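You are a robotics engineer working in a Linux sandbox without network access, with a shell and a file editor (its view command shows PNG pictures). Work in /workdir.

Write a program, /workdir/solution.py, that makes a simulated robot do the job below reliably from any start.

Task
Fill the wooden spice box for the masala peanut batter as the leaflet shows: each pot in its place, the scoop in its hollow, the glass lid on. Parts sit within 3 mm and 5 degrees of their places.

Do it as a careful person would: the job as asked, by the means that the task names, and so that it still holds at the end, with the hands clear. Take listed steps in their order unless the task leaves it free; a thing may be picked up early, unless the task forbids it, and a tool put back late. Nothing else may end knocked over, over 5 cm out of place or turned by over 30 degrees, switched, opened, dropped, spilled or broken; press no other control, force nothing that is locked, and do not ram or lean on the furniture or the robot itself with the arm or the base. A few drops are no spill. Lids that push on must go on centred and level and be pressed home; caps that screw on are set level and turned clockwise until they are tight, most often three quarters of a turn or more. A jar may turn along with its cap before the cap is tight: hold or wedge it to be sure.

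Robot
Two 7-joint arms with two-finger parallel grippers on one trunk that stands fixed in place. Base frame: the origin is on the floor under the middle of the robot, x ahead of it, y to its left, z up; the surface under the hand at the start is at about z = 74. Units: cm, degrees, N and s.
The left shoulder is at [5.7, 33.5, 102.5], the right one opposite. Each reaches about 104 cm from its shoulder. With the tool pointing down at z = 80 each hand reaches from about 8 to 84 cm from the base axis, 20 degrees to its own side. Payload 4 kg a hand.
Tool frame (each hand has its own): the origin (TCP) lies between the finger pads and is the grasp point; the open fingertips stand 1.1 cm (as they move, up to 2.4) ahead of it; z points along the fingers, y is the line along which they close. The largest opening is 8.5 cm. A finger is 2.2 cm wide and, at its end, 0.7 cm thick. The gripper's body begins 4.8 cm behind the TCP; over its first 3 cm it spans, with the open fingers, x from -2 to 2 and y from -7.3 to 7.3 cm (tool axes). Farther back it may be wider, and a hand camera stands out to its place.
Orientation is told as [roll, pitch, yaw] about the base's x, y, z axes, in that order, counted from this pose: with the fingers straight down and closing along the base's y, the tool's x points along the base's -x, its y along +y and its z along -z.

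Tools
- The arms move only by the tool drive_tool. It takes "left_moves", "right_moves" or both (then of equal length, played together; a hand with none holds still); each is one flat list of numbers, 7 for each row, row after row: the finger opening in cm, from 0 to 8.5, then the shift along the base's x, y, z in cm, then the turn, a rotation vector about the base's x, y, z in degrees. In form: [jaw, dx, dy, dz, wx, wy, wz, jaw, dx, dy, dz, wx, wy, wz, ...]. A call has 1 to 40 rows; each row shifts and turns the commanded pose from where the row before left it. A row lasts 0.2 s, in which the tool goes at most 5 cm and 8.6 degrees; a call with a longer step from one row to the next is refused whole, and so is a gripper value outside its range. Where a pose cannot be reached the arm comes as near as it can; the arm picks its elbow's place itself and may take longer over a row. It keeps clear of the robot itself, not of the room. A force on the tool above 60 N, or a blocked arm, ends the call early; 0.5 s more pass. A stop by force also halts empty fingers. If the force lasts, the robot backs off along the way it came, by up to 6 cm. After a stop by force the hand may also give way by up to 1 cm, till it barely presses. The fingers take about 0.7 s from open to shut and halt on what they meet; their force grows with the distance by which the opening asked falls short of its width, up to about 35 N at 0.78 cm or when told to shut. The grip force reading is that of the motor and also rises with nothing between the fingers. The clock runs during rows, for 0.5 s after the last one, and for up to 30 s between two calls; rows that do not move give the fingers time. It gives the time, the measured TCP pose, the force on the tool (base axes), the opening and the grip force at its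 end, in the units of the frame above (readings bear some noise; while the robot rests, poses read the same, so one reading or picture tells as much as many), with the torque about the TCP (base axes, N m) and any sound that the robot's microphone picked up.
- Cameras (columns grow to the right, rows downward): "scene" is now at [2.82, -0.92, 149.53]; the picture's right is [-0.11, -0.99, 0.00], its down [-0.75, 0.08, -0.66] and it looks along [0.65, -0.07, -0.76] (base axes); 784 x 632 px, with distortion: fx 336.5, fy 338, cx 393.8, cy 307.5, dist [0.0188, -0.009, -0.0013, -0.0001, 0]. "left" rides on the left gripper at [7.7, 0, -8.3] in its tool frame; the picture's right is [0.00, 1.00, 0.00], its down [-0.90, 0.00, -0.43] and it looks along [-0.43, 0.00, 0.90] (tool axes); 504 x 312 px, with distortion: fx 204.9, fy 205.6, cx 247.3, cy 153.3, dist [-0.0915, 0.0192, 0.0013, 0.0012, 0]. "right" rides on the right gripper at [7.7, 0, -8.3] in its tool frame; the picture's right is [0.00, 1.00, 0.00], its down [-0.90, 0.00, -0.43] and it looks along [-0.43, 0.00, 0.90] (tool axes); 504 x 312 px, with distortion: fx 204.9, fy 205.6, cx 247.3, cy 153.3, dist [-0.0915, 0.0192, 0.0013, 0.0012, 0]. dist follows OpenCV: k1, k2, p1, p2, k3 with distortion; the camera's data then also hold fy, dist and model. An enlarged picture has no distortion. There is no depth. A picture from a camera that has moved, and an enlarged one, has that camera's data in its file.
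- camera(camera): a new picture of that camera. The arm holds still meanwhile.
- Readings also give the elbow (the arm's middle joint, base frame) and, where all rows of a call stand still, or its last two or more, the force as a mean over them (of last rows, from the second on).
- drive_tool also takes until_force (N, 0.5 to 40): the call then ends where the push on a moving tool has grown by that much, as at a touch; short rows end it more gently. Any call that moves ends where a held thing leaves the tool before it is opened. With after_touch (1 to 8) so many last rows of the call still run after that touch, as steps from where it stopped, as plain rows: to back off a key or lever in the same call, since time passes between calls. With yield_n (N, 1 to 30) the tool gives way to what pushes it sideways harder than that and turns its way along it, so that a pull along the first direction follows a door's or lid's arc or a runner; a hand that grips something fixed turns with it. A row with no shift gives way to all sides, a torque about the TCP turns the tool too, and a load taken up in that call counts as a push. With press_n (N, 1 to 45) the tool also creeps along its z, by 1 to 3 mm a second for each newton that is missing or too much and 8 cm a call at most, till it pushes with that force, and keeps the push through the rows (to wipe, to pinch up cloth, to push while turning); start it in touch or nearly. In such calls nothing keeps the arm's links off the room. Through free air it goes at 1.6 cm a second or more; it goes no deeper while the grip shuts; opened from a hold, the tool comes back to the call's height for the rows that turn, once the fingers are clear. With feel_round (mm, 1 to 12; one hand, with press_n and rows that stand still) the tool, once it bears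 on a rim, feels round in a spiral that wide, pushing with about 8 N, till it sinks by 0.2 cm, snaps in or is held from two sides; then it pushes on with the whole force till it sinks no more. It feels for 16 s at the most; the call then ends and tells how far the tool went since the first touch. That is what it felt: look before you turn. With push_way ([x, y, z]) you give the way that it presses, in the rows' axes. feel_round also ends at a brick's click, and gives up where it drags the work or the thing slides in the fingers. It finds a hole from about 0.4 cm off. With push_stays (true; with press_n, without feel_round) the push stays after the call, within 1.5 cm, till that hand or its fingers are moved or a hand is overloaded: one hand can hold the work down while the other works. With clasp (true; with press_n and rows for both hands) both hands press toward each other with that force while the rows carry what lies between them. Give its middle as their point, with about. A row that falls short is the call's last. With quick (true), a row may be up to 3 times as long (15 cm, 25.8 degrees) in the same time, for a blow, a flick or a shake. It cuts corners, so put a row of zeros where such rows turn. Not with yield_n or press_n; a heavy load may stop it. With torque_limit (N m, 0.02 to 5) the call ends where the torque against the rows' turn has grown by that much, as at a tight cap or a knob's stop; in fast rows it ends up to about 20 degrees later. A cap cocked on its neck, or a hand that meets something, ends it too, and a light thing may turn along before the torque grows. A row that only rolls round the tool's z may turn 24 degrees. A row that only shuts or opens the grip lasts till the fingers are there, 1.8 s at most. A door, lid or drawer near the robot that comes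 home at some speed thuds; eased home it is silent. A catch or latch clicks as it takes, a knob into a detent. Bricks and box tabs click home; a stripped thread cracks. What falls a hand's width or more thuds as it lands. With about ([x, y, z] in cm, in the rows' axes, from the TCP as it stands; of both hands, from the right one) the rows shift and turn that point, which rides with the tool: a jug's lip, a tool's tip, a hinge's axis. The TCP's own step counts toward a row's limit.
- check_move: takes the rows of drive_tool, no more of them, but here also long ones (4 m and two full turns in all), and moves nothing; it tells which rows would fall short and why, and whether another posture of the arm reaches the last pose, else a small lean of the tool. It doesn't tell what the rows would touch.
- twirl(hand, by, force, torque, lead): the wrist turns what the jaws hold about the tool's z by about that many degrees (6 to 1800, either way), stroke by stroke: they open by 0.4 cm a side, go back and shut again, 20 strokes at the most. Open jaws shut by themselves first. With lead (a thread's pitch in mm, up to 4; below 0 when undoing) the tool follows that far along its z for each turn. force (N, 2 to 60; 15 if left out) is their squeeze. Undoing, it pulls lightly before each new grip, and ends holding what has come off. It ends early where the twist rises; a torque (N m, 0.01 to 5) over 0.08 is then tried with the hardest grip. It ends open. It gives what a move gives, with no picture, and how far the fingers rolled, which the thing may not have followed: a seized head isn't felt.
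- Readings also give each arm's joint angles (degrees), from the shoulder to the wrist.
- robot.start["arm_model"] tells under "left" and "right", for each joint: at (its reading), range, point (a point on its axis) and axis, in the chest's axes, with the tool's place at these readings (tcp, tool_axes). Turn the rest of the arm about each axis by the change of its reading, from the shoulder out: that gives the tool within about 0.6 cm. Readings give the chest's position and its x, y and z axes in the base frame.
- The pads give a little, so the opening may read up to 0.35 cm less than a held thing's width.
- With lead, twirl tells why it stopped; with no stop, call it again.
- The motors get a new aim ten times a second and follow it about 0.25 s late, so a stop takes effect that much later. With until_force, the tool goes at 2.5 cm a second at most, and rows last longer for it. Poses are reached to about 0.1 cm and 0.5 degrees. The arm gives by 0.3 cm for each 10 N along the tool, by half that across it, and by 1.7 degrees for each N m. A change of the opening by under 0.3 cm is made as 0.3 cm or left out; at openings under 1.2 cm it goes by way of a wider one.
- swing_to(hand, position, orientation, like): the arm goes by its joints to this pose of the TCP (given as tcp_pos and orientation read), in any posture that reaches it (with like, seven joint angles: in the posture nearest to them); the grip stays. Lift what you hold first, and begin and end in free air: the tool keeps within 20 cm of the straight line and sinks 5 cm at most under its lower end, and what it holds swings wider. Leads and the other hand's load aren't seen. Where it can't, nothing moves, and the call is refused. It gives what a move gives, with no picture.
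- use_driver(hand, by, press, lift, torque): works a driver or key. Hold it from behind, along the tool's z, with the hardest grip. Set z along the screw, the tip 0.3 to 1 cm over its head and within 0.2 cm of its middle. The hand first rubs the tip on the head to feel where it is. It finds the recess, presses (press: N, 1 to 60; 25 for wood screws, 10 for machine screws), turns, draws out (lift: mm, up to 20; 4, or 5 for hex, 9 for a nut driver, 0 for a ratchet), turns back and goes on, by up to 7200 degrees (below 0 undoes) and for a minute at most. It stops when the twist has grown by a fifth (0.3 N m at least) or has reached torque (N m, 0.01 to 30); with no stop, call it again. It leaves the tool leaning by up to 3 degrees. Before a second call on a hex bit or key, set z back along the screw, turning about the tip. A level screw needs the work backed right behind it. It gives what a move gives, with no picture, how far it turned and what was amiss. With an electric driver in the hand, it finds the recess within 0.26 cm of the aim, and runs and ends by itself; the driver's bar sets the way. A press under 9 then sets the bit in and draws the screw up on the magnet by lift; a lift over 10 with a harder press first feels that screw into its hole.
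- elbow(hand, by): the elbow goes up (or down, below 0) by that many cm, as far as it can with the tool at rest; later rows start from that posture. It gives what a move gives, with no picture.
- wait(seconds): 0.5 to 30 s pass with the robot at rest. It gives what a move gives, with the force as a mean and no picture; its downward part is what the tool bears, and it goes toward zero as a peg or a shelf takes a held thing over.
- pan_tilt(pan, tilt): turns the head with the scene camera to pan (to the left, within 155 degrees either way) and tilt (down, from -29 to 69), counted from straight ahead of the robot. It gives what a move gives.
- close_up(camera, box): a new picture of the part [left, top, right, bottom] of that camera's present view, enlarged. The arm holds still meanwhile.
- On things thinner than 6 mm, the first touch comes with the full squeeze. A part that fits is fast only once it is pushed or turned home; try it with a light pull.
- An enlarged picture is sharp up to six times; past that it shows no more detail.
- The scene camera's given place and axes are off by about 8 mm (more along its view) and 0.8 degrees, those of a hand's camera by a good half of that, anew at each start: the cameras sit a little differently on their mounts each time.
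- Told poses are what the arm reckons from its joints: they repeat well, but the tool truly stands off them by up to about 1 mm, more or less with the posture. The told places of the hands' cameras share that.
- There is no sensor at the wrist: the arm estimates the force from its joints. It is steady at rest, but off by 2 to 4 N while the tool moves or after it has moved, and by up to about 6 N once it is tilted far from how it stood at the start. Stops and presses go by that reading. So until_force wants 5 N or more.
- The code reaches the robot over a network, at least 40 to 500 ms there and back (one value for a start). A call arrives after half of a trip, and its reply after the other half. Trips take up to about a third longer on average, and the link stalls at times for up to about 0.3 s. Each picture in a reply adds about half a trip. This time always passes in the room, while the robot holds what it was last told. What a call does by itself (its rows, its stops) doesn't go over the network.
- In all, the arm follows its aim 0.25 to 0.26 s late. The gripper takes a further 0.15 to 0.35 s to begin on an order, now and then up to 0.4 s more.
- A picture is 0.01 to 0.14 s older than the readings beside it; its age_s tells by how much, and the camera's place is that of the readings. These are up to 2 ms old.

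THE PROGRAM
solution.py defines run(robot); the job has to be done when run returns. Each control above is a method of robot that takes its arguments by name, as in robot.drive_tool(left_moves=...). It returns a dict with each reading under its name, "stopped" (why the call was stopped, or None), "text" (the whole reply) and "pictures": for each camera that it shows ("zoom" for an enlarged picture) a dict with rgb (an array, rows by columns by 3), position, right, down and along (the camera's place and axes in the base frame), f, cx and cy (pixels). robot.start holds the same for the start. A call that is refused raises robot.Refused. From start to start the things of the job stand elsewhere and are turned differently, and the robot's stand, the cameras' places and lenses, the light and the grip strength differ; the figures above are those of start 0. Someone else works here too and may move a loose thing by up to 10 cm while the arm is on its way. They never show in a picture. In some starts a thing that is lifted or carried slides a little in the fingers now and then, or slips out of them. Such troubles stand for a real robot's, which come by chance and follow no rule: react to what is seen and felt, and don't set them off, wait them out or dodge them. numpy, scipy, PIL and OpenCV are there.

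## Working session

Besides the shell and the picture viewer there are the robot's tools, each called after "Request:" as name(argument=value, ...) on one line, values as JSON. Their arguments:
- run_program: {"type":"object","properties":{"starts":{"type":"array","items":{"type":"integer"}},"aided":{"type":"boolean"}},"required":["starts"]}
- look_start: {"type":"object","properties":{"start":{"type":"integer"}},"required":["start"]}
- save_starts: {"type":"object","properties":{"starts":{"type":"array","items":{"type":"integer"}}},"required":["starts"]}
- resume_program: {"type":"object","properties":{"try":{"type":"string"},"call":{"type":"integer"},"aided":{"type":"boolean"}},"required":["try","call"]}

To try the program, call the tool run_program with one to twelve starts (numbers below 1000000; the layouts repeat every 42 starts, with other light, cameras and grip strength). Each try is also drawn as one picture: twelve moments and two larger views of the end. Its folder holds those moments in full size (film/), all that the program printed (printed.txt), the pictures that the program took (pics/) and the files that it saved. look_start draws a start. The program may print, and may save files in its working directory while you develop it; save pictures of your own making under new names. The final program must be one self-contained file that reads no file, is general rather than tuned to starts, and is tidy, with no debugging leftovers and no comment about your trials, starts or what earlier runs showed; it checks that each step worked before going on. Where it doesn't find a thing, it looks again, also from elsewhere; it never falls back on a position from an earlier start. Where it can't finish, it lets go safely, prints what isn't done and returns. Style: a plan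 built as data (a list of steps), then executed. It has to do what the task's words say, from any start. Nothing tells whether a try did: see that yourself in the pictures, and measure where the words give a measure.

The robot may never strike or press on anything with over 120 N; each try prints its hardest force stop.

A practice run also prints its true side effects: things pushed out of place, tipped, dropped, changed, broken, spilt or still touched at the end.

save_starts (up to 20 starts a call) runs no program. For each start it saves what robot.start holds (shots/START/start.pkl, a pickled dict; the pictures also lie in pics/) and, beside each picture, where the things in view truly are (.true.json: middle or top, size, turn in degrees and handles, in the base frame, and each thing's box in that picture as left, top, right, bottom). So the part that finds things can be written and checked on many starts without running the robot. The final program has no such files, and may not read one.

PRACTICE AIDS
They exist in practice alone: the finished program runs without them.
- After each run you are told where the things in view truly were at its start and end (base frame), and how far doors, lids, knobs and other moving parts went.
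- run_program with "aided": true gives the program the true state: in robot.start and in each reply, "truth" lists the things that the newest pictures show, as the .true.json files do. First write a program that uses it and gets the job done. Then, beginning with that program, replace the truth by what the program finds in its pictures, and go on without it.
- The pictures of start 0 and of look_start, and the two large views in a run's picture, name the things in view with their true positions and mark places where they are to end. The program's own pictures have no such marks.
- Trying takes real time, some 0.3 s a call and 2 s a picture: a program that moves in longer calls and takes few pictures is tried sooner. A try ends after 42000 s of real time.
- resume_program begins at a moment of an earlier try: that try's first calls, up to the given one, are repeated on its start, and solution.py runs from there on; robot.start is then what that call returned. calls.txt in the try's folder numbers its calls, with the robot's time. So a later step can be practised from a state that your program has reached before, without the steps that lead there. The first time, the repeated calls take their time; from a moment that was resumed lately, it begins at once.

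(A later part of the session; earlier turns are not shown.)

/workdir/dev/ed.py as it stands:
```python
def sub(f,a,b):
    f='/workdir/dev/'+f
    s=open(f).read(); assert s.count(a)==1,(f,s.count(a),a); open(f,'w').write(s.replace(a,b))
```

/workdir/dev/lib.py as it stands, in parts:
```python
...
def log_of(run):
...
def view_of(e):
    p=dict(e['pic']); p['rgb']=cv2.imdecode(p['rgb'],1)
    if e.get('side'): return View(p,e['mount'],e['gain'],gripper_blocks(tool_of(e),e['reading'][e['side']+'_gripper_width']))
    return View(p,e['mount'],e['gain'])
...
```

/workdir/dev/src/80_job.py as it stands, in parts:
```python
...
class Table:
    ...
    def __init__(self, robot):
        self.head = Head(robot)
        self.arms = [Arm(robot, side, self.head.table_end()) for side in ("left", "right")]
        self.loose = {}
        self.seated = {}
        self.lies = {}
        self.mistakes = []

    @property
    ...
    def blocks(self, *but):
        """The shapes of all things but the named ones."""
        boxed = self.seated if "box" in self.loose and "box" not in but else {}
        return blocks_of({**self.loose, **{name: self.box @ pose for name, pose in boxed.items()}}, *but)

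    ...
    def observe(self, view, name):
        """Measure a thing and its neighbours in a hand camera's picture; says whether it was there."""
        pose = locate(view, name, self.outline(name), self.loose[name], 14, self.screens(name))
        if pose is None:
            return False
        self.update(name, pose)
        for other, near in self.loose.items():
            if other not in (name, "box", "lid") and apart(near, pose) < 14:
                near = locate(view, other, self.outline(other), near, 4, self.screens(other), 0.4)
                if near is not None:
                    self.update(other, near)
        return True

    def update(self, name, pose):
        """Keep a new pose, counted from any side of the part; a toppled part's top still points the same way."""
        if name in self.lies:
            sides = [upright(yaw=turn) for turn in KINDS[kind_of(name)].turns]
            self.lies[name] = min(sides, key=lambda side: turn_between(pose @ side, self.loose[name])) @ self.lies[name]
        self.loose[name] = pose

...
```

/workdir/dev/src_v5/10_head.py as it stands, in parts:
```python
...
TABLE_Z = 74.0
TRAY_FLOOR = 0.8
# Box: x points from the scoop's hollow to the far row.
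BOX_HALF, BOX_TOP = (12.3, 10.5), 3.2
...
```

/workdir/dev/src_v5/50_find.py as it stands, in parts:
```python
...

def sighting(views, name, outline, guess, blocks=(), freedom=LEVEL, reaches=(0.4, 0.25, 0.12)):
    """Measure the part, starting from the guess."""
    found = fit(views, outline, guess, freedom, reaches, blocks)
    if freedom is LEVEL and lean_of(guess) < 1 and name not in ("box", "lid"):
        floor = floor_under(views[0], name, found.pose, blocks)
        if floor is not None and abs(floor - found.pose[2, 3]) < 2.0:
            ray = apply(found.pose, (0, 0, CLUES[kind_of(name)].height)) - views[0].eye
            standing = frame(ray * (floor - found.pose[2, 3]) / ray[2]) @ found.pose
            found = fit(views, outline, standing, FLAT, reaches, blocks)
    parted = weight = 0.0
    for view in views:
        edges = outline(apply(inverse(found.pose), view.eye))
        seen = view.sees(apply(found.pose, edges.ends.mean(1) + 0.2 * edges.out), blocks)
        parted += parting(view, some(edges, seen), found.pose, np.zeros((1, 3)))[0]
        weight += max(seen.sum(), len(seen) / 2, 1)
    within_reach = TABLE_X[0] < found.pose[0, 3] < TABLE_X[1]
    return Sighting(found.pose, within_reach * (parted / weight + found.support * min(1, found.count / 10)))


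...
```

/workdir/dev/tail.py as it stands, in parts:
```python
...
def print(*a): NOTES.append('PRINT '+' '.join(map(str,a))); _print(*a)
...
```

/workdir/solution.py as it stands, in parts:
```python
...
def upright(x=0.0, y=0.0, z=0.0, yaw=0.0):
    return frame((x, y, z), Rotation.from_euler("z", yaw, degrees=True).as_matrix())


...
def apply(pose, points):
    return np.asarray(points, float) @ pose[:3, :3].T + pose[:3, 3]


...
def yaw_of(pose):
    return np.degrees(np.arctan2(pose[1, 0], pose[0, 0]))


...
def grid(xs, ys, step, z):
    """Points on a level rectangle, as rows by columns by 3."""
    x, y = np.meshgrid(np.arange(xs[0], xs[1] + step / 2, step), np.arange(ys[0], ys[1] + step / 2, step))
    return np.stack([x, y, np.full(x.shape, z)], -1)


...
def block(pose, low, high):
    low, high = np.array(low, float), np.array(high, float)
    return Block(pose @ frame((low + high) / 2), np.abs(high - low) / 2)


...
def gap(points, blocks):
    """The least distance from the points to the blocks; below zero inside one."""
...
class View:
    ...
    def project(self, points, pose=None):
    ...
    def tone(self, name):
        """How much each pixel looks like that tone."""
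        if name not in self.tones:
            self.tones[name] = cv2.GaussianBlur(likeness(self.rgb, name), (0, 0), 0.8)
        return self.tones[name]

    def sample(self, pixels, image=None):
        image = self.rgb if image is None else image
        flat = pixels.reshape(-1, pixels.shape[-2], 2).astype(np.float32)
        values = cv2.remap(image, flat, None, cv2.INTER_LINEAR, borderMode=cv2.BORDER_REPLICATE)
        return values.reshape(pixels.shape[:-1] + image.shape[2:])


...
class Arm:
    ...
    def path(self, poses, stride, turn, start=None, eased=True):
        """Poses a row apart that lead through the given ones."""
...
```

View /tmp/v.png

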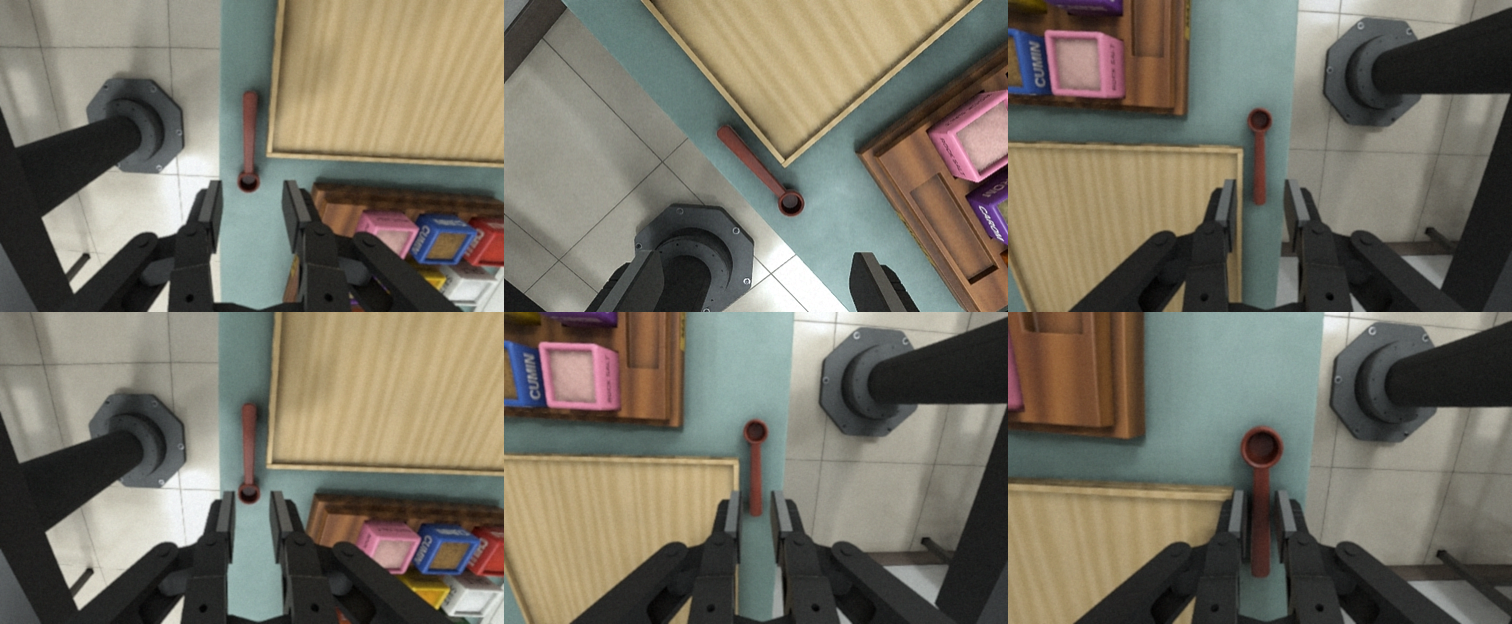

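```bash
cd /workdir/dev && cp ../solution.py final_v1.py && cat > e5.py <<'EOF'
from ed import sub
sub('src/10_head.py','''TRAY_FLOOR = 0.8
''','''TRAY_FLOOR, TRAY_RIM = 0.8, 1.4
''')
sub('src/50_find.py','''def sighting(views,''','''def rims_beside(view, scoop):
    """The rims of trays that are in the fingers' way beside a scoop that lies on the table."""
    ground, rims = upright(*scoop[:2, 3], TABLE_Z, yaw_of(scoop)), []
    for side in (-1, 1) if scoop[2, 3] < TABLE_Z + TRAY_FLOOR / 2 else ():
        spots = grid((-1.8, 1.0), (1.0, 4.0), 0.1, TRAY_RIM) * (1, side, 1)
        on_tray = (view.sample(view.project(apply(ground, spots)), view.tone("tray")) > 0.5).sum(1) > 5
        if on_tray.any():
            y = spots[on_tray.argmax(), 0, 1]
            rims.append(block(ground, (-1.8, y, 0), (1.0, y + 3 * side, TRAY_RIM)))
    return rims


def sighting(views,''')
sub('src/80_job.py','''        self.lies = {}
        self.mistakes''','''        self.lies = {}
        self.rims = []
        self.mistakes''')
sub('src/80_job.py','''for name, pose in boxed.items()}}, *but)''','''for name, pose in boxed.items()}}, *but) + self.rims''')
sub('src/80_job.py','''        self.update(name, pose)
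        for other, near''','''        self.update(name, pose)
        if name == "scoop":
            self.rims = rims_beside(view, pose)
        for other, near''')
EOF
python e5.py; cat > h3.py <<'EOF'
from lib import *
import os
for run in sorted(r for r in os.listdir('/workdir/runs') if r[:3]>='009' and os.path.exists(f'/workdir/runs/{r}/log.pkl')):
    try: L=log_of(run)
    except Exception as x: continue
    for i,e in enumerate(L[:-1]):
        if e['name']=='scoop' and e['tag'].startswith('reach_for') and 'scoop' in L[i+1].get('loose',{}) and e['truth'].get('scoop',{}).get('centre',[0,0,99])[2]<75.3:
            p=L[i+1]['loose']['scoop']; r=rims_beside(view_of(e),p)
            T=e['truth']; out=[]
            for n in ('spice_tray','lid_tray'):
                if n in T:
                    t=T[n]; a=np.radians(t['yaw']); d=apply(p,(-.4,0,0))[:2]-t['centre'][:2]; l=np.array([[np.cos(a),np.sin(a)],[-np.sin(a),np.cos(a)]])@d
                    out.append(round(float(np.linalg.norm(np.maximum(np.abs(l)-np.array(t['size'][:2])/2,0))),1))
            print(run,i,'z %.2f'%p[2,3],'true',min(out),'got',[round(float(gap(apply(p,[(-.4,0,.5)]),[b])),1) for b in r])
EOF
python h3.py
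```

```text
011_start52 82 z 74.00 true 8.9 got []
013_start10 84 z 74.00 true 8.9 got []
013_start43 84 z 74.00 true 2.7 got [2.4]
014_start46 250 z 74.00 true 4.7 got []
014_start49 211 z 74.00 true 2.8 got [2.6]
014_start49 226 z 74.69 true 9.3 got []
014_start49 227 z 74.69 true 9.3 got []
014_start50 171 z 74.00 true 6.6 got []
014_start51 244 z 73.51 true 6.4 got []
015_start46 217 z 74.00 true 4.7 got []
015_start49 385 z 74.00 true 2.8 got [2.5]
015_start49 397 z 73.28 true 1.5 got [1.4]
015_start49 408 z 74.07 true 1.4 got [1.3]
015_start49 419 z 73.56 true 1.4 got [1.4]
015_start49 430 z 74.01 true 1.4 got [1.3]
016_start49 344 z 74.00 true 2.8 got [2.5]
016_start56 203 z 74.00 true 13.1 got []
016_start56 210 z 73.97 true 13.5 got []
019_start49 228 z 74.00 true 2.8 got [2.6]
019_start49 235 z 74.00 true 7.5 got []
019_start49 241 z 73.86 true 7.5 got []
019_start49 247 z 74.00 true 7.5 got []
019_start49 253 z 73.90 true 7.4 got []
019_start56 293 z 74.00 true 13.1 got []
019_start56 300 z 73.89 true 13.5 got []
019_start56 306 z 74.06 true 13.5 got []
019_start56 312 z 74.06 true 13.5 got []
020_start98 102 z 74.00 true 13.3 got []
021_start49 241 z 74.00 true 2.8 got [2.5]
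021_start49 253 z 74.00 true 1.6 got [1.4]
021_start49 254 z 74.00 true 1.6 got [1.4]
021_start49 265 z 74.00 true 1.6 got [1.5]
021_start49 276 z 74.00 true 1.7 got [1.5]
021_start49 288 z 74.00 true 1.6 got [1.5]
021_start49 289 z 74.00 true 1.7 got [1.7]
021_start49 290 z 74.00 true 1.7 got [1.6]
021_start56 296 z 74.00 true 13.0 got []
022_start49 205 z 74.00 true 2.8 got [2.5]
022_start56 346 z 74.00 true 13.1 got []
022_start56 353 z 74.00 true 12.4 got []
```

```bash
cd /workdir/dev && cat > e5.py <<'EOF'
from ed import sub
sub('src/50_find.py','''grid((-1.8, 1.0), (1.0, 4.0), 0.1, TRAY_RIM)''','''grid((-1.8, 1.0), (1.6, 4.0), 0.1, TRAY_RIM)''')
EOF
python e5.py; ./build.sh
```

```text
1743 ../solution.py
```

Request:
run_program(starts=[76,118,127,133], aided=true)

```text
start 76: the program ran to its end; ended at 596 s after 314 calls; force stops 0; side effects: none; picture: runs/024_start76/film.png
truly, at the start (base frame, cm): wooden spice box middle [71.1, 2.6, 75.6], turned -93.0 degrees; red chilli pot middle [85.9, 61.6, 76.5], turned 38.0 degrees; white salt pot middle [57.8, 22.9, 77.3], turned -123.0 degrees; green mint pot middle [65.8, -48.0, 76.5], turned -1.0 degrees; blue cumin pot middle [67.6, 48.0, 76.5], turned -12.0 degrees; yellow turmeric pot middle [59.4, -34.8, 77.3], turned 131.0 degrees; black pepper pot middle [57.5, 37.2, 77.3], turned -119.0 degrees; pink rock salt pot middle [57.8, -25.2, 77.3], turned -86.0 degrees; purple carom pot middle [60.7, 30.0, 77.3], turned 94.0 degrees; orange chaat pot middle [72.7, 31.0, 77.3], turned -92.0 degrees; wooden scoop middle [51.9, 18.1, 74.8], turned 92.0 degrees; glass lid middle [74.2, -24.6, 78.0], turned 2.0 degrees; spice tray middle [69.7, 31.0, 74.7], turned -90.0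 degrees; lid tray middle [69.8, -24.7, 74.7], turned -88.0 degrees
truly, at the end (base frame, cm): wooden spice box middle [71.1, 2.6, 75.6], turned -93.0 degrees; red chilli pot middle [80.2, 8.9, 77.1], turned -3.0 degrees; white salt pot middle [79.7, 2.1, 77.1], turned 177.0 degrees; green mint pot middle [79.4, -4.6, 77.1], turned 87.0 degrees; blue cumin pot middle [73.4, 9.3, 77.1], turned -3.0 degrees; yellow turmeric pot middle [72.9, 2.5, 77.1], turned 177.0 degrees; black pepper pot middle [72.6, -4.3, 77.1], turned 177.0 degrees; pink rock salt pot middle [66.6, 9.7, 77.1], turned -93.0 degrees; purple carom pot middle [66.2, 2.9, 77.1], turned 87.0 degrees; orange chaat pot middle [65.8, -4.0, 77.1], turned -93.0 degrees; wooden scoop middle [61.6, 3.0, 77.4], turned -93.0 degrees; glass lid middle [71.2, 2.6, 79.2], turned 87.0 degrees
scoop: it does not look seated
The spice box is filled and shut.
wall 86.5 elbow 52.71 leant 0 calls 314 clock 595.6 cpu 53 feels 8 aligns 3

start 118: the program ran to its end; ended at 667 s after 335 calls; force stops 0; side effects: none; picture: runs/024_start118/film.png
truly, at the start (base frame, cm): wooden spice box middle [71.1, 2.6, 75.6], turned -93.0 degrees; red chilli pot middle [85.9, 61.6, 76.5], turned 38.0 degrees; white salt pot middle [57.8, 22.9, 77.3], turned -123.0 degrees; green mint pot middle [65.8, -48.0, 76.5], turned -1.0 degrees; blue cumin pot middle [67.6, 48.0, 76.5], turned -12.0 degrees; yellow turmeric pot middle [59.4, -34.8, 77.3], turned 131.0 degrees; black pepper pot middle [57.5, 37.2, 77.3], turned -119.0 degrees; pink rock salt pot middle [57.8, -25.2, 77.3], turned -86.0 degrees; purple carom pot middle [60.7, 30.0, 77.3], turned 94.0 degrees; orange chaat pot middle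 [72.7, 31.0, 77.3], turned -92.0 degrees; wooden scoop middle [51.9, 18.1, 74.8], turned 92.0 degrees; glass lid middle [74.2, -24.6, 78.0], turned 2.0 degrees; spice tray middle [69.7, 31.0, 74.7], turned -90.0 degrees; lid tray middle [69.8, -24.7, 74.7], turned -88.0 degrees
truly, at the end (base frame, cm): wooden spice box middle [71.1, 2.6, 75.6], turned -93.0 degrees; red chilli pot middle [80.2, 8.8, 77.1], turned -3.0 degrees; white salt pot middle [79.8, 2.0, 77.1], turned 177.0 degrees; green mint pot middle [79.4, -4.7, 77.1], turned 87.0 degrees; blue cumin pot middle [73.4, 9.2, 77.1], turned -3.0 degrees; yellow turmeric pot middle [73.0, 2.5, 77.1], turned 177.0 degrees; black pepper pot middle [72.6, -4.4, 77.1], turned 177.0 degrees; pink rock salt pot middle [66.6, 9.7, 77.1], turned -3.0 degrees; purple carom pot middle [66.1, 2.9, 77.1], turned 87.0 degrees; orange chaat pot middle [65.8, -4.0, 77.1], turned -93.0 degrees; wooden scoop middle [61.6, 3.1, 77.4], turned -93.0 degrees; glass lid middle [71.2, 2.6, 79.2], turned 87.0 degrees
pink: it has turned in the fingers
lid: the right arm did not get where it was sent (stopped in row 5 (right hand): the held thing left the tool; the commanded pose is now the measured one)
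The spice box is filled and shut.
wall 90.5 elbow 54.09 leant 0 calls 335 clock 666.9 cpu 69 feels 2 aligns 1

start 127: the program ran to its end; ended at 538 s after 282 calls; force stops 0; side effects: none; picture: runs/024_start127/film.png
truly, at the start (base frame, cm): wooden spice box middle [72.9, -5.2, 75.6], turned -90.0 degrees; red chilli pot middle [64.2, 21.0, 77.3], turned -94.0 degrees; white salt pot middle [77.0, 14.2, 77.3], turned 179.0 degrees; green mint pot middle [52.8, -15.8, 76.5], turned 19.0 degrees; blue cumin pot middle [72.7, 29.4, 77.3], turned -91.0 degrees; yellow turmeric pot middle [55.2, -59.1, 76.5], turned 165.0 degrees; black pepper pot middle [64.4, 11.4, 77.3], turned -129.0 degrees; pink rock salt pot middle [59.9, -24.2, 77.3], turned -15.0 degrees; purple carom pot middle [55.5, -8.1, 76.5], turned -85.0 degrees; orange chaat pot middle [72.7, 21.0, 77.3], turned -92.0 degrees; wooden scoop middle [51.2, 20.5, 74.8], turned 85.0 degrees; glass lid middle [74.3, -35.1, 78.0], turned -2.0 degrees; spice tray middle [69.7, 21.0, 74.7], turned -90.0 degrees
truly, at the end (base frame, cm): wooden spice box middle [72.9, -5.2, 75.6], turned -90.0 degrees; red chilli pot middle [81.5, 1.7, 77.1], turned -90.0 degrees; white salt pot middle [81.5, -5.2, 77.1], turned -90.0 degrees; green mint pot middle [81.6, -12.0, 77.1], turned 90.0 degrees; blue cumin pot middle [74.8, 1.6, 77.1], turned -90.0 degrees; yellow turmeric pot middle [74.7, -5.2, 77.1], turned -90.0 degrees; black pepper pot middle [74.8, -12.0, 77.1], turned -180.0 degrees; pink rock salt pot middle [67.9, 1.6, 77.1], turned 0.0 degrees; purple carom pot middle [68.0, -5.1, 77.1], turned -90.0 degrees; orange chaat pot middle [67.9, -12.0, 77.1], turned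 0.0 degrees; wooden scoop middle [63.3, -5.3, 77.4], turned -90.0 degrees; glass lid middle [72.9, -5.1, 79.2], turned 90.0 degrees; lid tray middle [69.9, -34.9, 74.7], turned -92.0 degrees
The spice box is filled and shut.
wall 76.5 elbow 41.61 leant 0 calls 282 clock 538.3 cpu 48 feels 0 aligns 0

start 133: the program ran to its end; ended at 555 s after 332 calls; force stops 0; side effects: none; picture: runs/024_start133/film.png
truly, at the start (base frame, cm): wooden spice box middle [73.2, -7.7, 75.6], turned -94.0 degrees; red chilli pot middle [57.7, 27.3, 77.3], turned -94.0 degrees; white salt pot middle [65.1, 13.2, 77.3], turned -44.0 degrees; green mint pot middle [59.2, -34.4, 77.3], turned -102.0 degrees; blue cumin pot middle [80.0, 23.2, 77.3], turned -99.0 degrees; yellow turmeric pot middle [61.3, -55.3, 76.5], turned 40.0 degrees; black pepper pot middle [70.6, 27.4, 77.3], turned 123.0 degrees; pink rock salt pot middle [58.4, -43.8, 77.3], turned -33.0 degrees; purple carom pot middle [82.1, 11.2, 77.3], turned -91.0 degrees; orange chaat pot middle [73.2, 19.7, 77.3], turned -93.0 degrees; wooden scoop middle [51.3, 13.5, 74.8], turned -103.0 degrees; glass lid middle [74.1, -36.0, 78.0], turned 0.0 degrees; spice tray middle [70.2, 19.7, 74.7], turned -91.0 degrees; lid tray middle [69.7, -36.0, 74.7], turned -90.0 degrees
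truly, at the end (base frame, cm): wooden spice box middle [73.3, -7.7, 75.6], turned -94.0 degrees; red chilli pot middle [82.4, -1.6, 77.1], turned -94.0 degrees; white salt pot middle [81.9, -8.4, 77.1], turned -94.0 degrees; green mint pot middle [81.4, -15.1, 77.1], turned 176.0 degrees; blue cumin pot middle [75.6, -1.1, 77.1], turned -94.0 degrees; yellow turmeric pot middle [75.0, -7.8, 77.1], turned -4.0 degrees; black pepper pot middle [74.6, -14.6, 77.1], turned 86.0 degrees; pink rock salt pot middle [68.9, -0.5, 77.1], turned -5.0 degrees; purple carom pot middle [68.2, -7.4, 77.1], turned -94.0 degrees; orange chaat pot middle [67.8, -14.1, 77.1], turned -4.0 degrees; wooden scoop middle [63.8, -6.9, 77.4], turned -94.0 degrees; glass lid middle [73.3, -7.7, 79.2], turned 86.0 degrees; lid tray middle [69.7, -36.0, 74.7], turned -90.0 degrees
red: it is not between the fingers
black: it has turned in the fingers
The spice box is filled and shut.
wall 78.5 elbow 46.27 leant 0 calls 332 clock 554.7 cpu 59 feels 5 aligns 1
```

```bash
cd /workdir/dev && cat build.sh && ./build.sh final && cd .. && wc -l solution.py && awk 'length>120' solution.py | wc -l && grep -n "notes\|log.pkl\|truth\|open(" solution.py | head; python -c "import ast;ast.parse(open('/workdir/solution.py').read())"
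```

```text
#!/bin/bash
cd /workdir/dev
if [ "$1" = final ]; then cat src/*.py > ../solution.py; else cat src/*.py tail.py $1 > ../solution.py; fi
python -c "import ast;ast.parse(open('/workdir/solution.py').read())" && wc -l ../solution.py
1681 ../solution.py
1681 solution.py
0
```

```bash
cd /workdir; grep -n "seated\|scoop" runs/024_start76/notes.txt | head -60; cat runs/024_start76/printed.txt | tail -20
```

```text
69:      merit scoop 1.65 [51.75, 18.0, 74.0, 0.0, 0.0, 93.41]
70:      merit scoop 1.25 [51.72, 17.86, 74.0, 0.0, 0.0, -84.61]
71:      merit scoop 1.63 [51.75, 18.0, 74.0, 0.0, 0.0, 93.41]
72:      merit scoop 1.22 [51.71, 17.88, 74.0, 0.0, 0.0, -84.82]
73:      merit scoop 1.63 [51.75, 18.0, 74.0, 0.0, 0.0, 93.41]
74:      merit scoop 1.22 [51.71, 17.88, 74.0, 0.0, 0.0, -85.02]
75:      merit scoop 1.63 [51.75, 18.0, 74.0, 0.0, 0.0, 93.41]
76:      merit scoop 0.96 [51.63, 18.94, 74.0, 0.0, -0.0, -84.28]
113:      merit scoop 1.65 [51.98, 17.96, 74.0, -0.0, -0.0, 92.47]
114:      merit scoop 1.65 [51.98, 17.96, 74.0, -0.0, -0.0, 92.47]
115:      merit scoop 1.05 [51.96, 17.95, 74.0, -0.0, 0.0, -84.4]
116:      merit scoop 1.65 [51.98, 17.96, 74.0, -0.0, -0.0, 92.47]
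117:      merit scoop 1.01 [51.96, 17.95, 74.0, -0.0, -0.0, -84.22]
391:248 PIC 84 left scoop reach_for
392:      merit scoop 1.71 [51.92, 18.09, 74.0, -0.0, -0.0, 92.41]
393:      merit scoop 1.71 [51.92, 18.09, 74.0, -0.0, -0.0, 92.41]
394:      merit scoop 0.81 [51.96, 18.08, 74.0, 0.0, 0.0, -93.81]
395:      merit scoop 1.71 [51.92, 18.09, 74.0, -0.0, -0.0, 92.41]
396:      merit scoop 1.71 [51.92, 18.09, 74.0, -0.0, -0.0, 92.41]
397:      merit scoop 0.83 [51.96, 18.09, 74.0, 0.0, -0.0, -93.91]
400:252 PIC 85 left scoop take
401:      merit scoop 1.74 [51.95, 18.08, 74.0, 0.0, -0.0, 92.25]
405:256 PIC 86 left scoop align<insert
406:257 PIC 87 zoom scoop measure_hold<align<insert
407:      fit scoop measure_hold<align<insert [61.53, 2.97, 82.21, 0.25, 0.38, -92.29] d[-0.04, 0.0, 0.02, 0.0, 0.3, 0.22] 1.00 18
412:260 PIC 88 left scoop align<insert
413:261 PIC 89 zoom scoop measure_hold<align<insert
414:      fit scoop measure_hold<align<insert [61.59, 2.93, 77.81, 0.09, 0.07, -92.35] d[0.0, 0.0, -0.0, 0.01, 0.0, 0.23] 0.94 17
422:267 PIC 90 left scoop is_home
425:      merit scoop 1.62 [61.64, 2.69, 76.63, 0.0, -0.0, -93.3]
426:PRINT scoop: it does not look seated
428:270 PIC 91 left scoop reach_for
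429:      merit scoop 1.76 [61.64, 2.75, 77.08, -0.0, -0.0, -92.86]
430:      merit scoop 1.00 [61.64, 2.96, 76.62, -0.0, 0.0, 83.81]
431:      merit scoop 1.76 [61.64, 2.77, 77.05, -0.0, -0.0, -92.89]
432:      merit scoop 0.98 [61.57, 2.98, 76.6, 0.0, -0.0, 87.49]
433:      merit scoop 1.76 [61.64, 2.8, 76.96, -0.0, -0.0, -92.92]
434:      merit scoop 1.61 [61.63, 2.68, 77.13, 0.0, 0.0, -92.98]
437:274 PIC 92 left scoop take
438:      merit scoop 1.57 [61.59, 2.72, 76.8, -0.0, -0.0, -92.73]
443:279 PIC 93 left scoop align<insert
444:280 PIC 94 zoom scoop measure_hold<align<insert
445:      fit scoop measure_hold<align<insert [61.6, 3.17, 82.29, -0.09, 0.05, -91.8] d[0.01, 0.02, -0.0, 0.01, -0.03, 0.73] 0.90 18
450:283 PIC 95 left scoop align<insert
451:284 PIC 96 zoom scoop measure_hold<align<insert
452:      fit scoop measure_hold<align<insert [61.59, 2.98, 77.75, -0.2, -0.07, -93.22] d[0.04, -0.01, -0.02, 0.01, -0.15, -0.12] 0.81 17
460:290 PIC 97 left scoop is_home
463:      merit scoop 1.84 [61.55, 2.87, 76.63, -0.0, -0.0, -92.72]
scoop: it does not look seated
The spice box is filled and shut.
wall 86.5 elbow 52.71 leant 0 calls 314 clock 595.6 cpu 53 feels 8 aligns 3
```

```bash
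cd /workdir; sed -n 400,470p runs/024_start76/notes.txt; grep -n "def is_home" -A40 solution.py
```

```text
252 PIC 85 left scoop take
      merit scoop 1.74 [51.95, 18.08, 74.0, 0.0, -0.0, 92.25]
253 drive l 3 set_jaw<take 483.6 [51.93, 17.44, 77.21] [0.1, 5.1, -87.6] E [21.71, 132.4] w 1.12 25.7 F [0.0, 1.3, 2.1]  
254 drive l 8 move<take 486.0 [51.91, 17.54, 85.43] [0.1, 5.0, -87.6] E [23.41, 136.21] w 1.12 25.6 F [1.0, 1.0, -0.9]  
255 drive l 30 move<insert 492.8 [61.61, 3.6, 85.46] [0.1, 4.9, 87.5] E [29.09, 124.39] w 1.12 26.2 F [-0.8, 0.4, -1.0]  
256 PIC 86 left scoop align<insert
257 PIC 87 zoom scoop measure_hold<align<insert
      fit scoop measure_hold<align<insert [61.53, 2.97, 82.21, 0.25, 0.38, -92.29] d[-0.04, 0.0, 0.02, 0.0, 0.3, 0.22] 1.00 18
      fit outline track_box<align<insert [71.15, 2.49, 74.0, 0.07, -0.13, -2.49] d[-0.0, -0.06, 0.09, 0.08, -0.12, 0.21] 0.76 110
      fit outline track_box<align<insert [71.15, 2.49, 74.0, 0.07, -0.12, -2.48] d[-0.01, -0.06, 0.09, 0.08, -0.12, 0.22] 0.76 110
258 drive l 2 move<insert 495.3 [61.72, 3.57, 85.51] [0.0, 5.3, 87.2] E [29.2, 124.41] w 1.12 25.7 F [-2.2, 1.6, -0.2]  
259 drive l 10 feel<insert 498.1 [61.67, 3.57, 81.06] [0.0, 5.2, 87.2] E [29.19, 122.4] w 1.12 26.0 F [0.0, 0.4, 1.2]  
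260 PIC 88 left scoop align<insert
261 PIC 89 zoom scoop measure_hold<align<insert
      fit scoop measure_hold<align<insert [61.59, 2.93, 77.81, 0.09, 0.07, -92.35] d[0.0, 0.0, -0.0, 0.01, 0.0, 0.23] 0.94 17
      fit outline track_box<align<insert [71.12, 2.5, 73.97, 0.12, -0.14, -2.62] d[-0.03, 0.02, -0.03, 0.12, -0.14, -0.13] 0.77 77
      fit outline track_box<align<insert [71.12, 2.5, 73.97, 0.12, -0.14, -2.62] d[-0.03, 0.02, -0.03, 0.12, -0.14, -0.13] 0.77 77
262 drive l 2 move<insert 500.6 [61.68, 3.59, 81.05] [0.0, 5.2, 87.2] E [29.19, 122.4] w 1.12 26.1 F [-0.2, 0.5, 1.3]  
263 drive l 8 feel<insert 503.3 [61.66, 3.67, 79.8] [0.0, 5.3, 86.7] E [29.21, 121.79] w 1.12 25.7 F [-0.7, -0.5, 0.3] stopped in row 8 (left hand): the force on the tool changed by as much 
264 drive l 3 set_jaw<release 505.1 [61.61, 3.62, 79.8] [0.0, 5.3, 86.7] E [29.21, 121.79] w 1.87 0.0 F [-2.6, -0.1, 0.8]  
265 drive l 8 rise<release 507.6 [61.65, 3.59, 88.35] [-0.1, 5.3, 86.7] E [29.2, 125.49] w 1.87 0.1 F [-1.0, -1.1, 0.3]  
266 drive l 3 set_jaw 509.8 [61.65, 3.6, 88.31] [0.0, 5.3, 86.7] E [29.2, 125.49] w 8.51 0.1 F [-1.3, -0.8, 0.5]  
267 PIC 90 left scoop is_home
      fit outline track_box<is_home [71.2, 2.51, 74.03, 0.09, -0.02, -2.71] d[0.08, 0.01, 0.06, 0.09, -0.02, -0.1] 0.80 130
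      fit outline track_box<is_home [71.2, 2.51, 74.03, 0.08, -0.02, -2.71] d[0.08, 0.01, 0.06, 0.09, -0.02, -0.1] 0.80 130
      merit scoop 1.62 [61.64, 2.69, 76.63, 0.0, -0.0, -93.3]
PRINT scoop: it does not look seated
269 drive l 6 move<reach_for 513.0 [61.54, 4.12, 88.45] [0.1, 20.0, 87.5] E [36.82, 125.29] w 1.8 0.1 F [0.0, -0.4, 0.3]  
270 PIC 91 left scoop reach_for
      merit scoop 1.76 [61.64, 2.75, 77.08, -0.0, -0.0, -92.86]
      merit scoop 1.00 [61.64, 2.96, 76.62, -0.0, 0.0, 83.81]
      merit scoop 1.76 [61.64, 2.77, 77.05, -0.0, -0.0, -92.89]
      merit scoop 0.98 [61.57, 2.98, 76.6, 0.0, -0.0, 87.49]
      merit scoop 1.76 [61.64, 2.8, 76.96, -0.0, -0.0, -92.92]
      merit scoop 1.61 [61.63, 2.68, 77.13, 0.0, 0.0, -92.98]
272 drive l 2 move<reach_for 516.3 [61.75, 3.93, 88.94] [0.1, 20.0, 87.5] E [36.6, 125.4] w 1.8 0.0 F [-1.6, 2.1, 0.2]  
273 drive l 19 feel<descend<take 520.9 [61.66, 3.95, 80.37] [0.1, 20.0, 87.0] E [36.8, 121.3] w 1.8 0.0 F [-0.8, 0.9, 0.7]  
274 PIC 92 left scoop take
      merit scoop 1.57 [61.59, 2.72, 76.8, -0.0, -0.0, -92.73]
275 drive l 1 feel<descend<take 522.7 [61.64, 3.87, 80.15] [0.1, 20.0, 87.0] E [36.7, 121.22] w 1.8 0.1 F [-0.1, -0.1, 0.1]  
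276 drive l 3 set_jaw<take 524.5 [61.63, 3.87, 80.14] [0.1, 20.0, 87.5] E [36.71, 121.3] w 1.08 25.4 F [0.3, 0.0, 1.6]  
277 drive l 6 move<take 526.6 [61.64, 3.91, 85.64] [0.1, 20.0, 87.5] E [36.79, 124.02] w 1.08 26.0 F [0.2, 1.2, 1.0]  
278 drive l 2 move<insert 527.8 [61.72, 4.21, 85.69] [0.1, 20.0, 87.5] E [36.9, 124.0] w 1.08 25.7 F [-1.0, -0.7, 1.1]  
279 PIC 93 left scoop align<insert
280 PIC 94 zoom scoop measure_hold<align<insert
      fit scoop measure_hold<align<insert [61.6, 3.17, 82.29, -0.09, 0.05, -91.8] d[0.01, 0.02, -0.0, 0.01, -0.03, 0.73] 0.90 18
      fit outline track_box<align<insert [71.17, 2.42, 74.09, 0.04, 0.05, -2.78] d[-0.03, -0.09, 0.06, 0.03, 0.05, -0.07] 0.67 85
      fit outline track_box<align<insert [71.17, 2.42, 74.09, 0.03, 0.05, -2.78] d[-0.03, -0.09, 0.06, 0.03, 0.05, -0.07] 0.69 84
281 drive l 2 move<insert 530.4 [61.74, 3.95, 85.71] [0.1, 20.0, 86.2] E [36.68, 123.81] w 1.08 25.6 F [-0.9, -0.3, -0.5]  
282 drive l 10 feel<insert 533.2 [61.67, 3.9, 81.29] [0.1, 20.0, 86.2] E [36.82, 121.59] w 1.08 25.6 F [0.1, -0.7, 0.7]  
283 PIC 95 left scoop align<insert
284 PIC 96 zoom scoop measure_hold<align<insert
      fit scoop measure_hold<align<insert [61.59, 2.98, 77.75, -0.2, -0.07, -93.22] d[0.04, -0.01, -0.02, 0.01, -0.15, -0.12] 0.81 17
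      fit outline track_box<align<insert [71.15, 2.47, 73.93, 0.08, 0.03, -2.65] d[-0.02, 0.05, -0.16, 0.08, 0.03, 0.13] 0.60 51
      fit outline track_box<align<insert [71.15, 2.47, 73.93, 0.08, 0.02, -2.63] d[-0.01, 0.05, -0.16, 0.08, 0.03, 0.14] 0.60 51
285 drive l 2 move<insert 535.8 [61.62, 3.81, 81.34] [0.1, 20.0, 86.7] E [36.7, 121.68] w 1.08 25.9 F [0.2, 1.4, 1.0]  
286 drive l 8 feel<insert 538.5 [61.64, 3.81, 80.13] [0.1, 20.1, 86.7] E [36.73, 121.11] w 1.08 25.4 F [-1.7, 1.5, 0.5] stopped in row 8 (left hand): the force on the tool changed by as much 
287 drive l 3 set_jaw<release 540.1 [61.64, 3.78, 80.14] [0.1, 19.5, 86.7] E [36.4, 121.2] w 1.84 0.0 F [0.0, 0.2, 1.1]  
288 drive l 8 rise<release 542.5 [61.69, 3.81, 88.66] [-0.1, 19.6, 86.7] E [36.39, 125.29] w 1.84 0.1 F [0.8, 1.4, 0.9]  
289 drive l 3 set_jaw 544.9 [61.68, 3.82, 88.61] [0.0, 19.6, 86.7] E [36.39, 125.2] w 8.51 0.1 F [0.7, 1.5, 0.9]  
290 PIC 97 left scoop is_home
      fit outline track_box<is_home [71.18, 2.57, 74.03, 0.11, 0.03, -2.7] d[0.02, 0.11, 0.1, 0.11, 0.03, -0.06] 0.70 107
      fit outline track_box<is_home [71.18, 2.58, 74.03, 0.11, 0.02, -2.7] d[0.02, 0.11, 0.1, 0.11, 0.03, -0.06] 0.70 106
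      merit scoop 1.84 [61.55, 2.87, 76.63, -0.0, -0.0, -92.72]
291 drive l 12 go_to_rest<clear_for<reach_for 549.1 [53.57, 8.13, 97.01] [-0.1, 10.0, 152.0] E [31.0, 138.61] w 8.51 0.1 F [1.0, 0.7, 0.4]  
292 swing l 0 go_to_rest<clear_for<reach_for 552.0 [35.96, 45.97, 103.96] [0.0, 5.1, -155.1] E [33.52, 144.61] w 8.51 0.1 F [0.9, 1.6, 0.7]  
294 drive r 15 move<reach_for 556.1 [74.4, -24.21, 88.75] [-0.1, 19.9, 137.7] E [-23.91, 128.51] w 5.53 0.1 F [0.0, 0.2, 1.8]  
295 PIC 98 right lid reach_for
      merit lid 1.22 [74.15, -24.63, 74.83, -0.0, -0.0, 92.5]
      merit lid 1.23 [74.15, -24.62, 74.83, -0.0, -0.0, 92.49]
297 drive r 6 move<reach_for 559.4 [73.69, -24.4, 89.13] [0.1, 19.9, 152.5] E [-26.41, 130.78] w 5.53 0.0 F [0.0, 1.4, 1.4]  
1590:    def is_home(self, step, arm):
1591-        """Look whether the part sits in its place."""
1592-        table, view, name = self.table, arm.look(), step.name
1593-        table.loose[name] = table.box @ seat(step)
1594-        table.track_box(view, part_blocks(name, table.loose[name]))
1595-        place = table.box @ seat(step)
1596-        freedom, shift = {"pot": (FLAT, 0.45), "scoop": (FLAT, 0.24), "lid": (LOOSE, 0.4)}[step.kind]
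1597-        pose = proven(name, [sighting([view], name, outline_of(name), place, table.screens(name), freedom)], -0.3)
1598-        return pose is not None and apart(pose, place) < shift and turn_between(pose, place) < 4
1599-
1600-    def attempt(self, step):
1601-        """Take the part, put it into its place and check it."""
1602-        table = self.table
1603-        if self.grasp:
1604-            name = self.grasp.name
1605-            self.let_go()
1606-            table.examine(name)
1607-        if "box" not in table.loose:
1608-            table.find("box")
1609-        if step.name not in table.loose:
1610-            table.find(step.name)
1611-            table.examine(step.name)
1612-        if step.name in table.lies:
1613-            self.relay(self.hindrance(step))
1614-            table.examine(step.name)
1615-            if step.name in table.lies:
1616-                raise Trouble("it is not upright yet")
1617-        grasp = self.reach_for(step.name, table.box @ seat(step))
1618-        if grasp is None:
1619-            table.examine(step.name)
1620-            if not self.options(step.name, table.box @ seat(step)):
1621-                self.relay(self.hindrance(step))
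1622-            grasp = self.reach_for(step.name, table.box @ seat(step))
1623-        if grasp is None:
1624-            raise Trouble("no arm can take it")
1625-        self.take(grasp)
1626-        self.insert(step)
1627-        self.release()
1628-        grasp.arm.set_jaw(8.5)
1629-        if not self.is_home(step, grasp.arm):
1630-            raise Trouble("it does not look seated")
```

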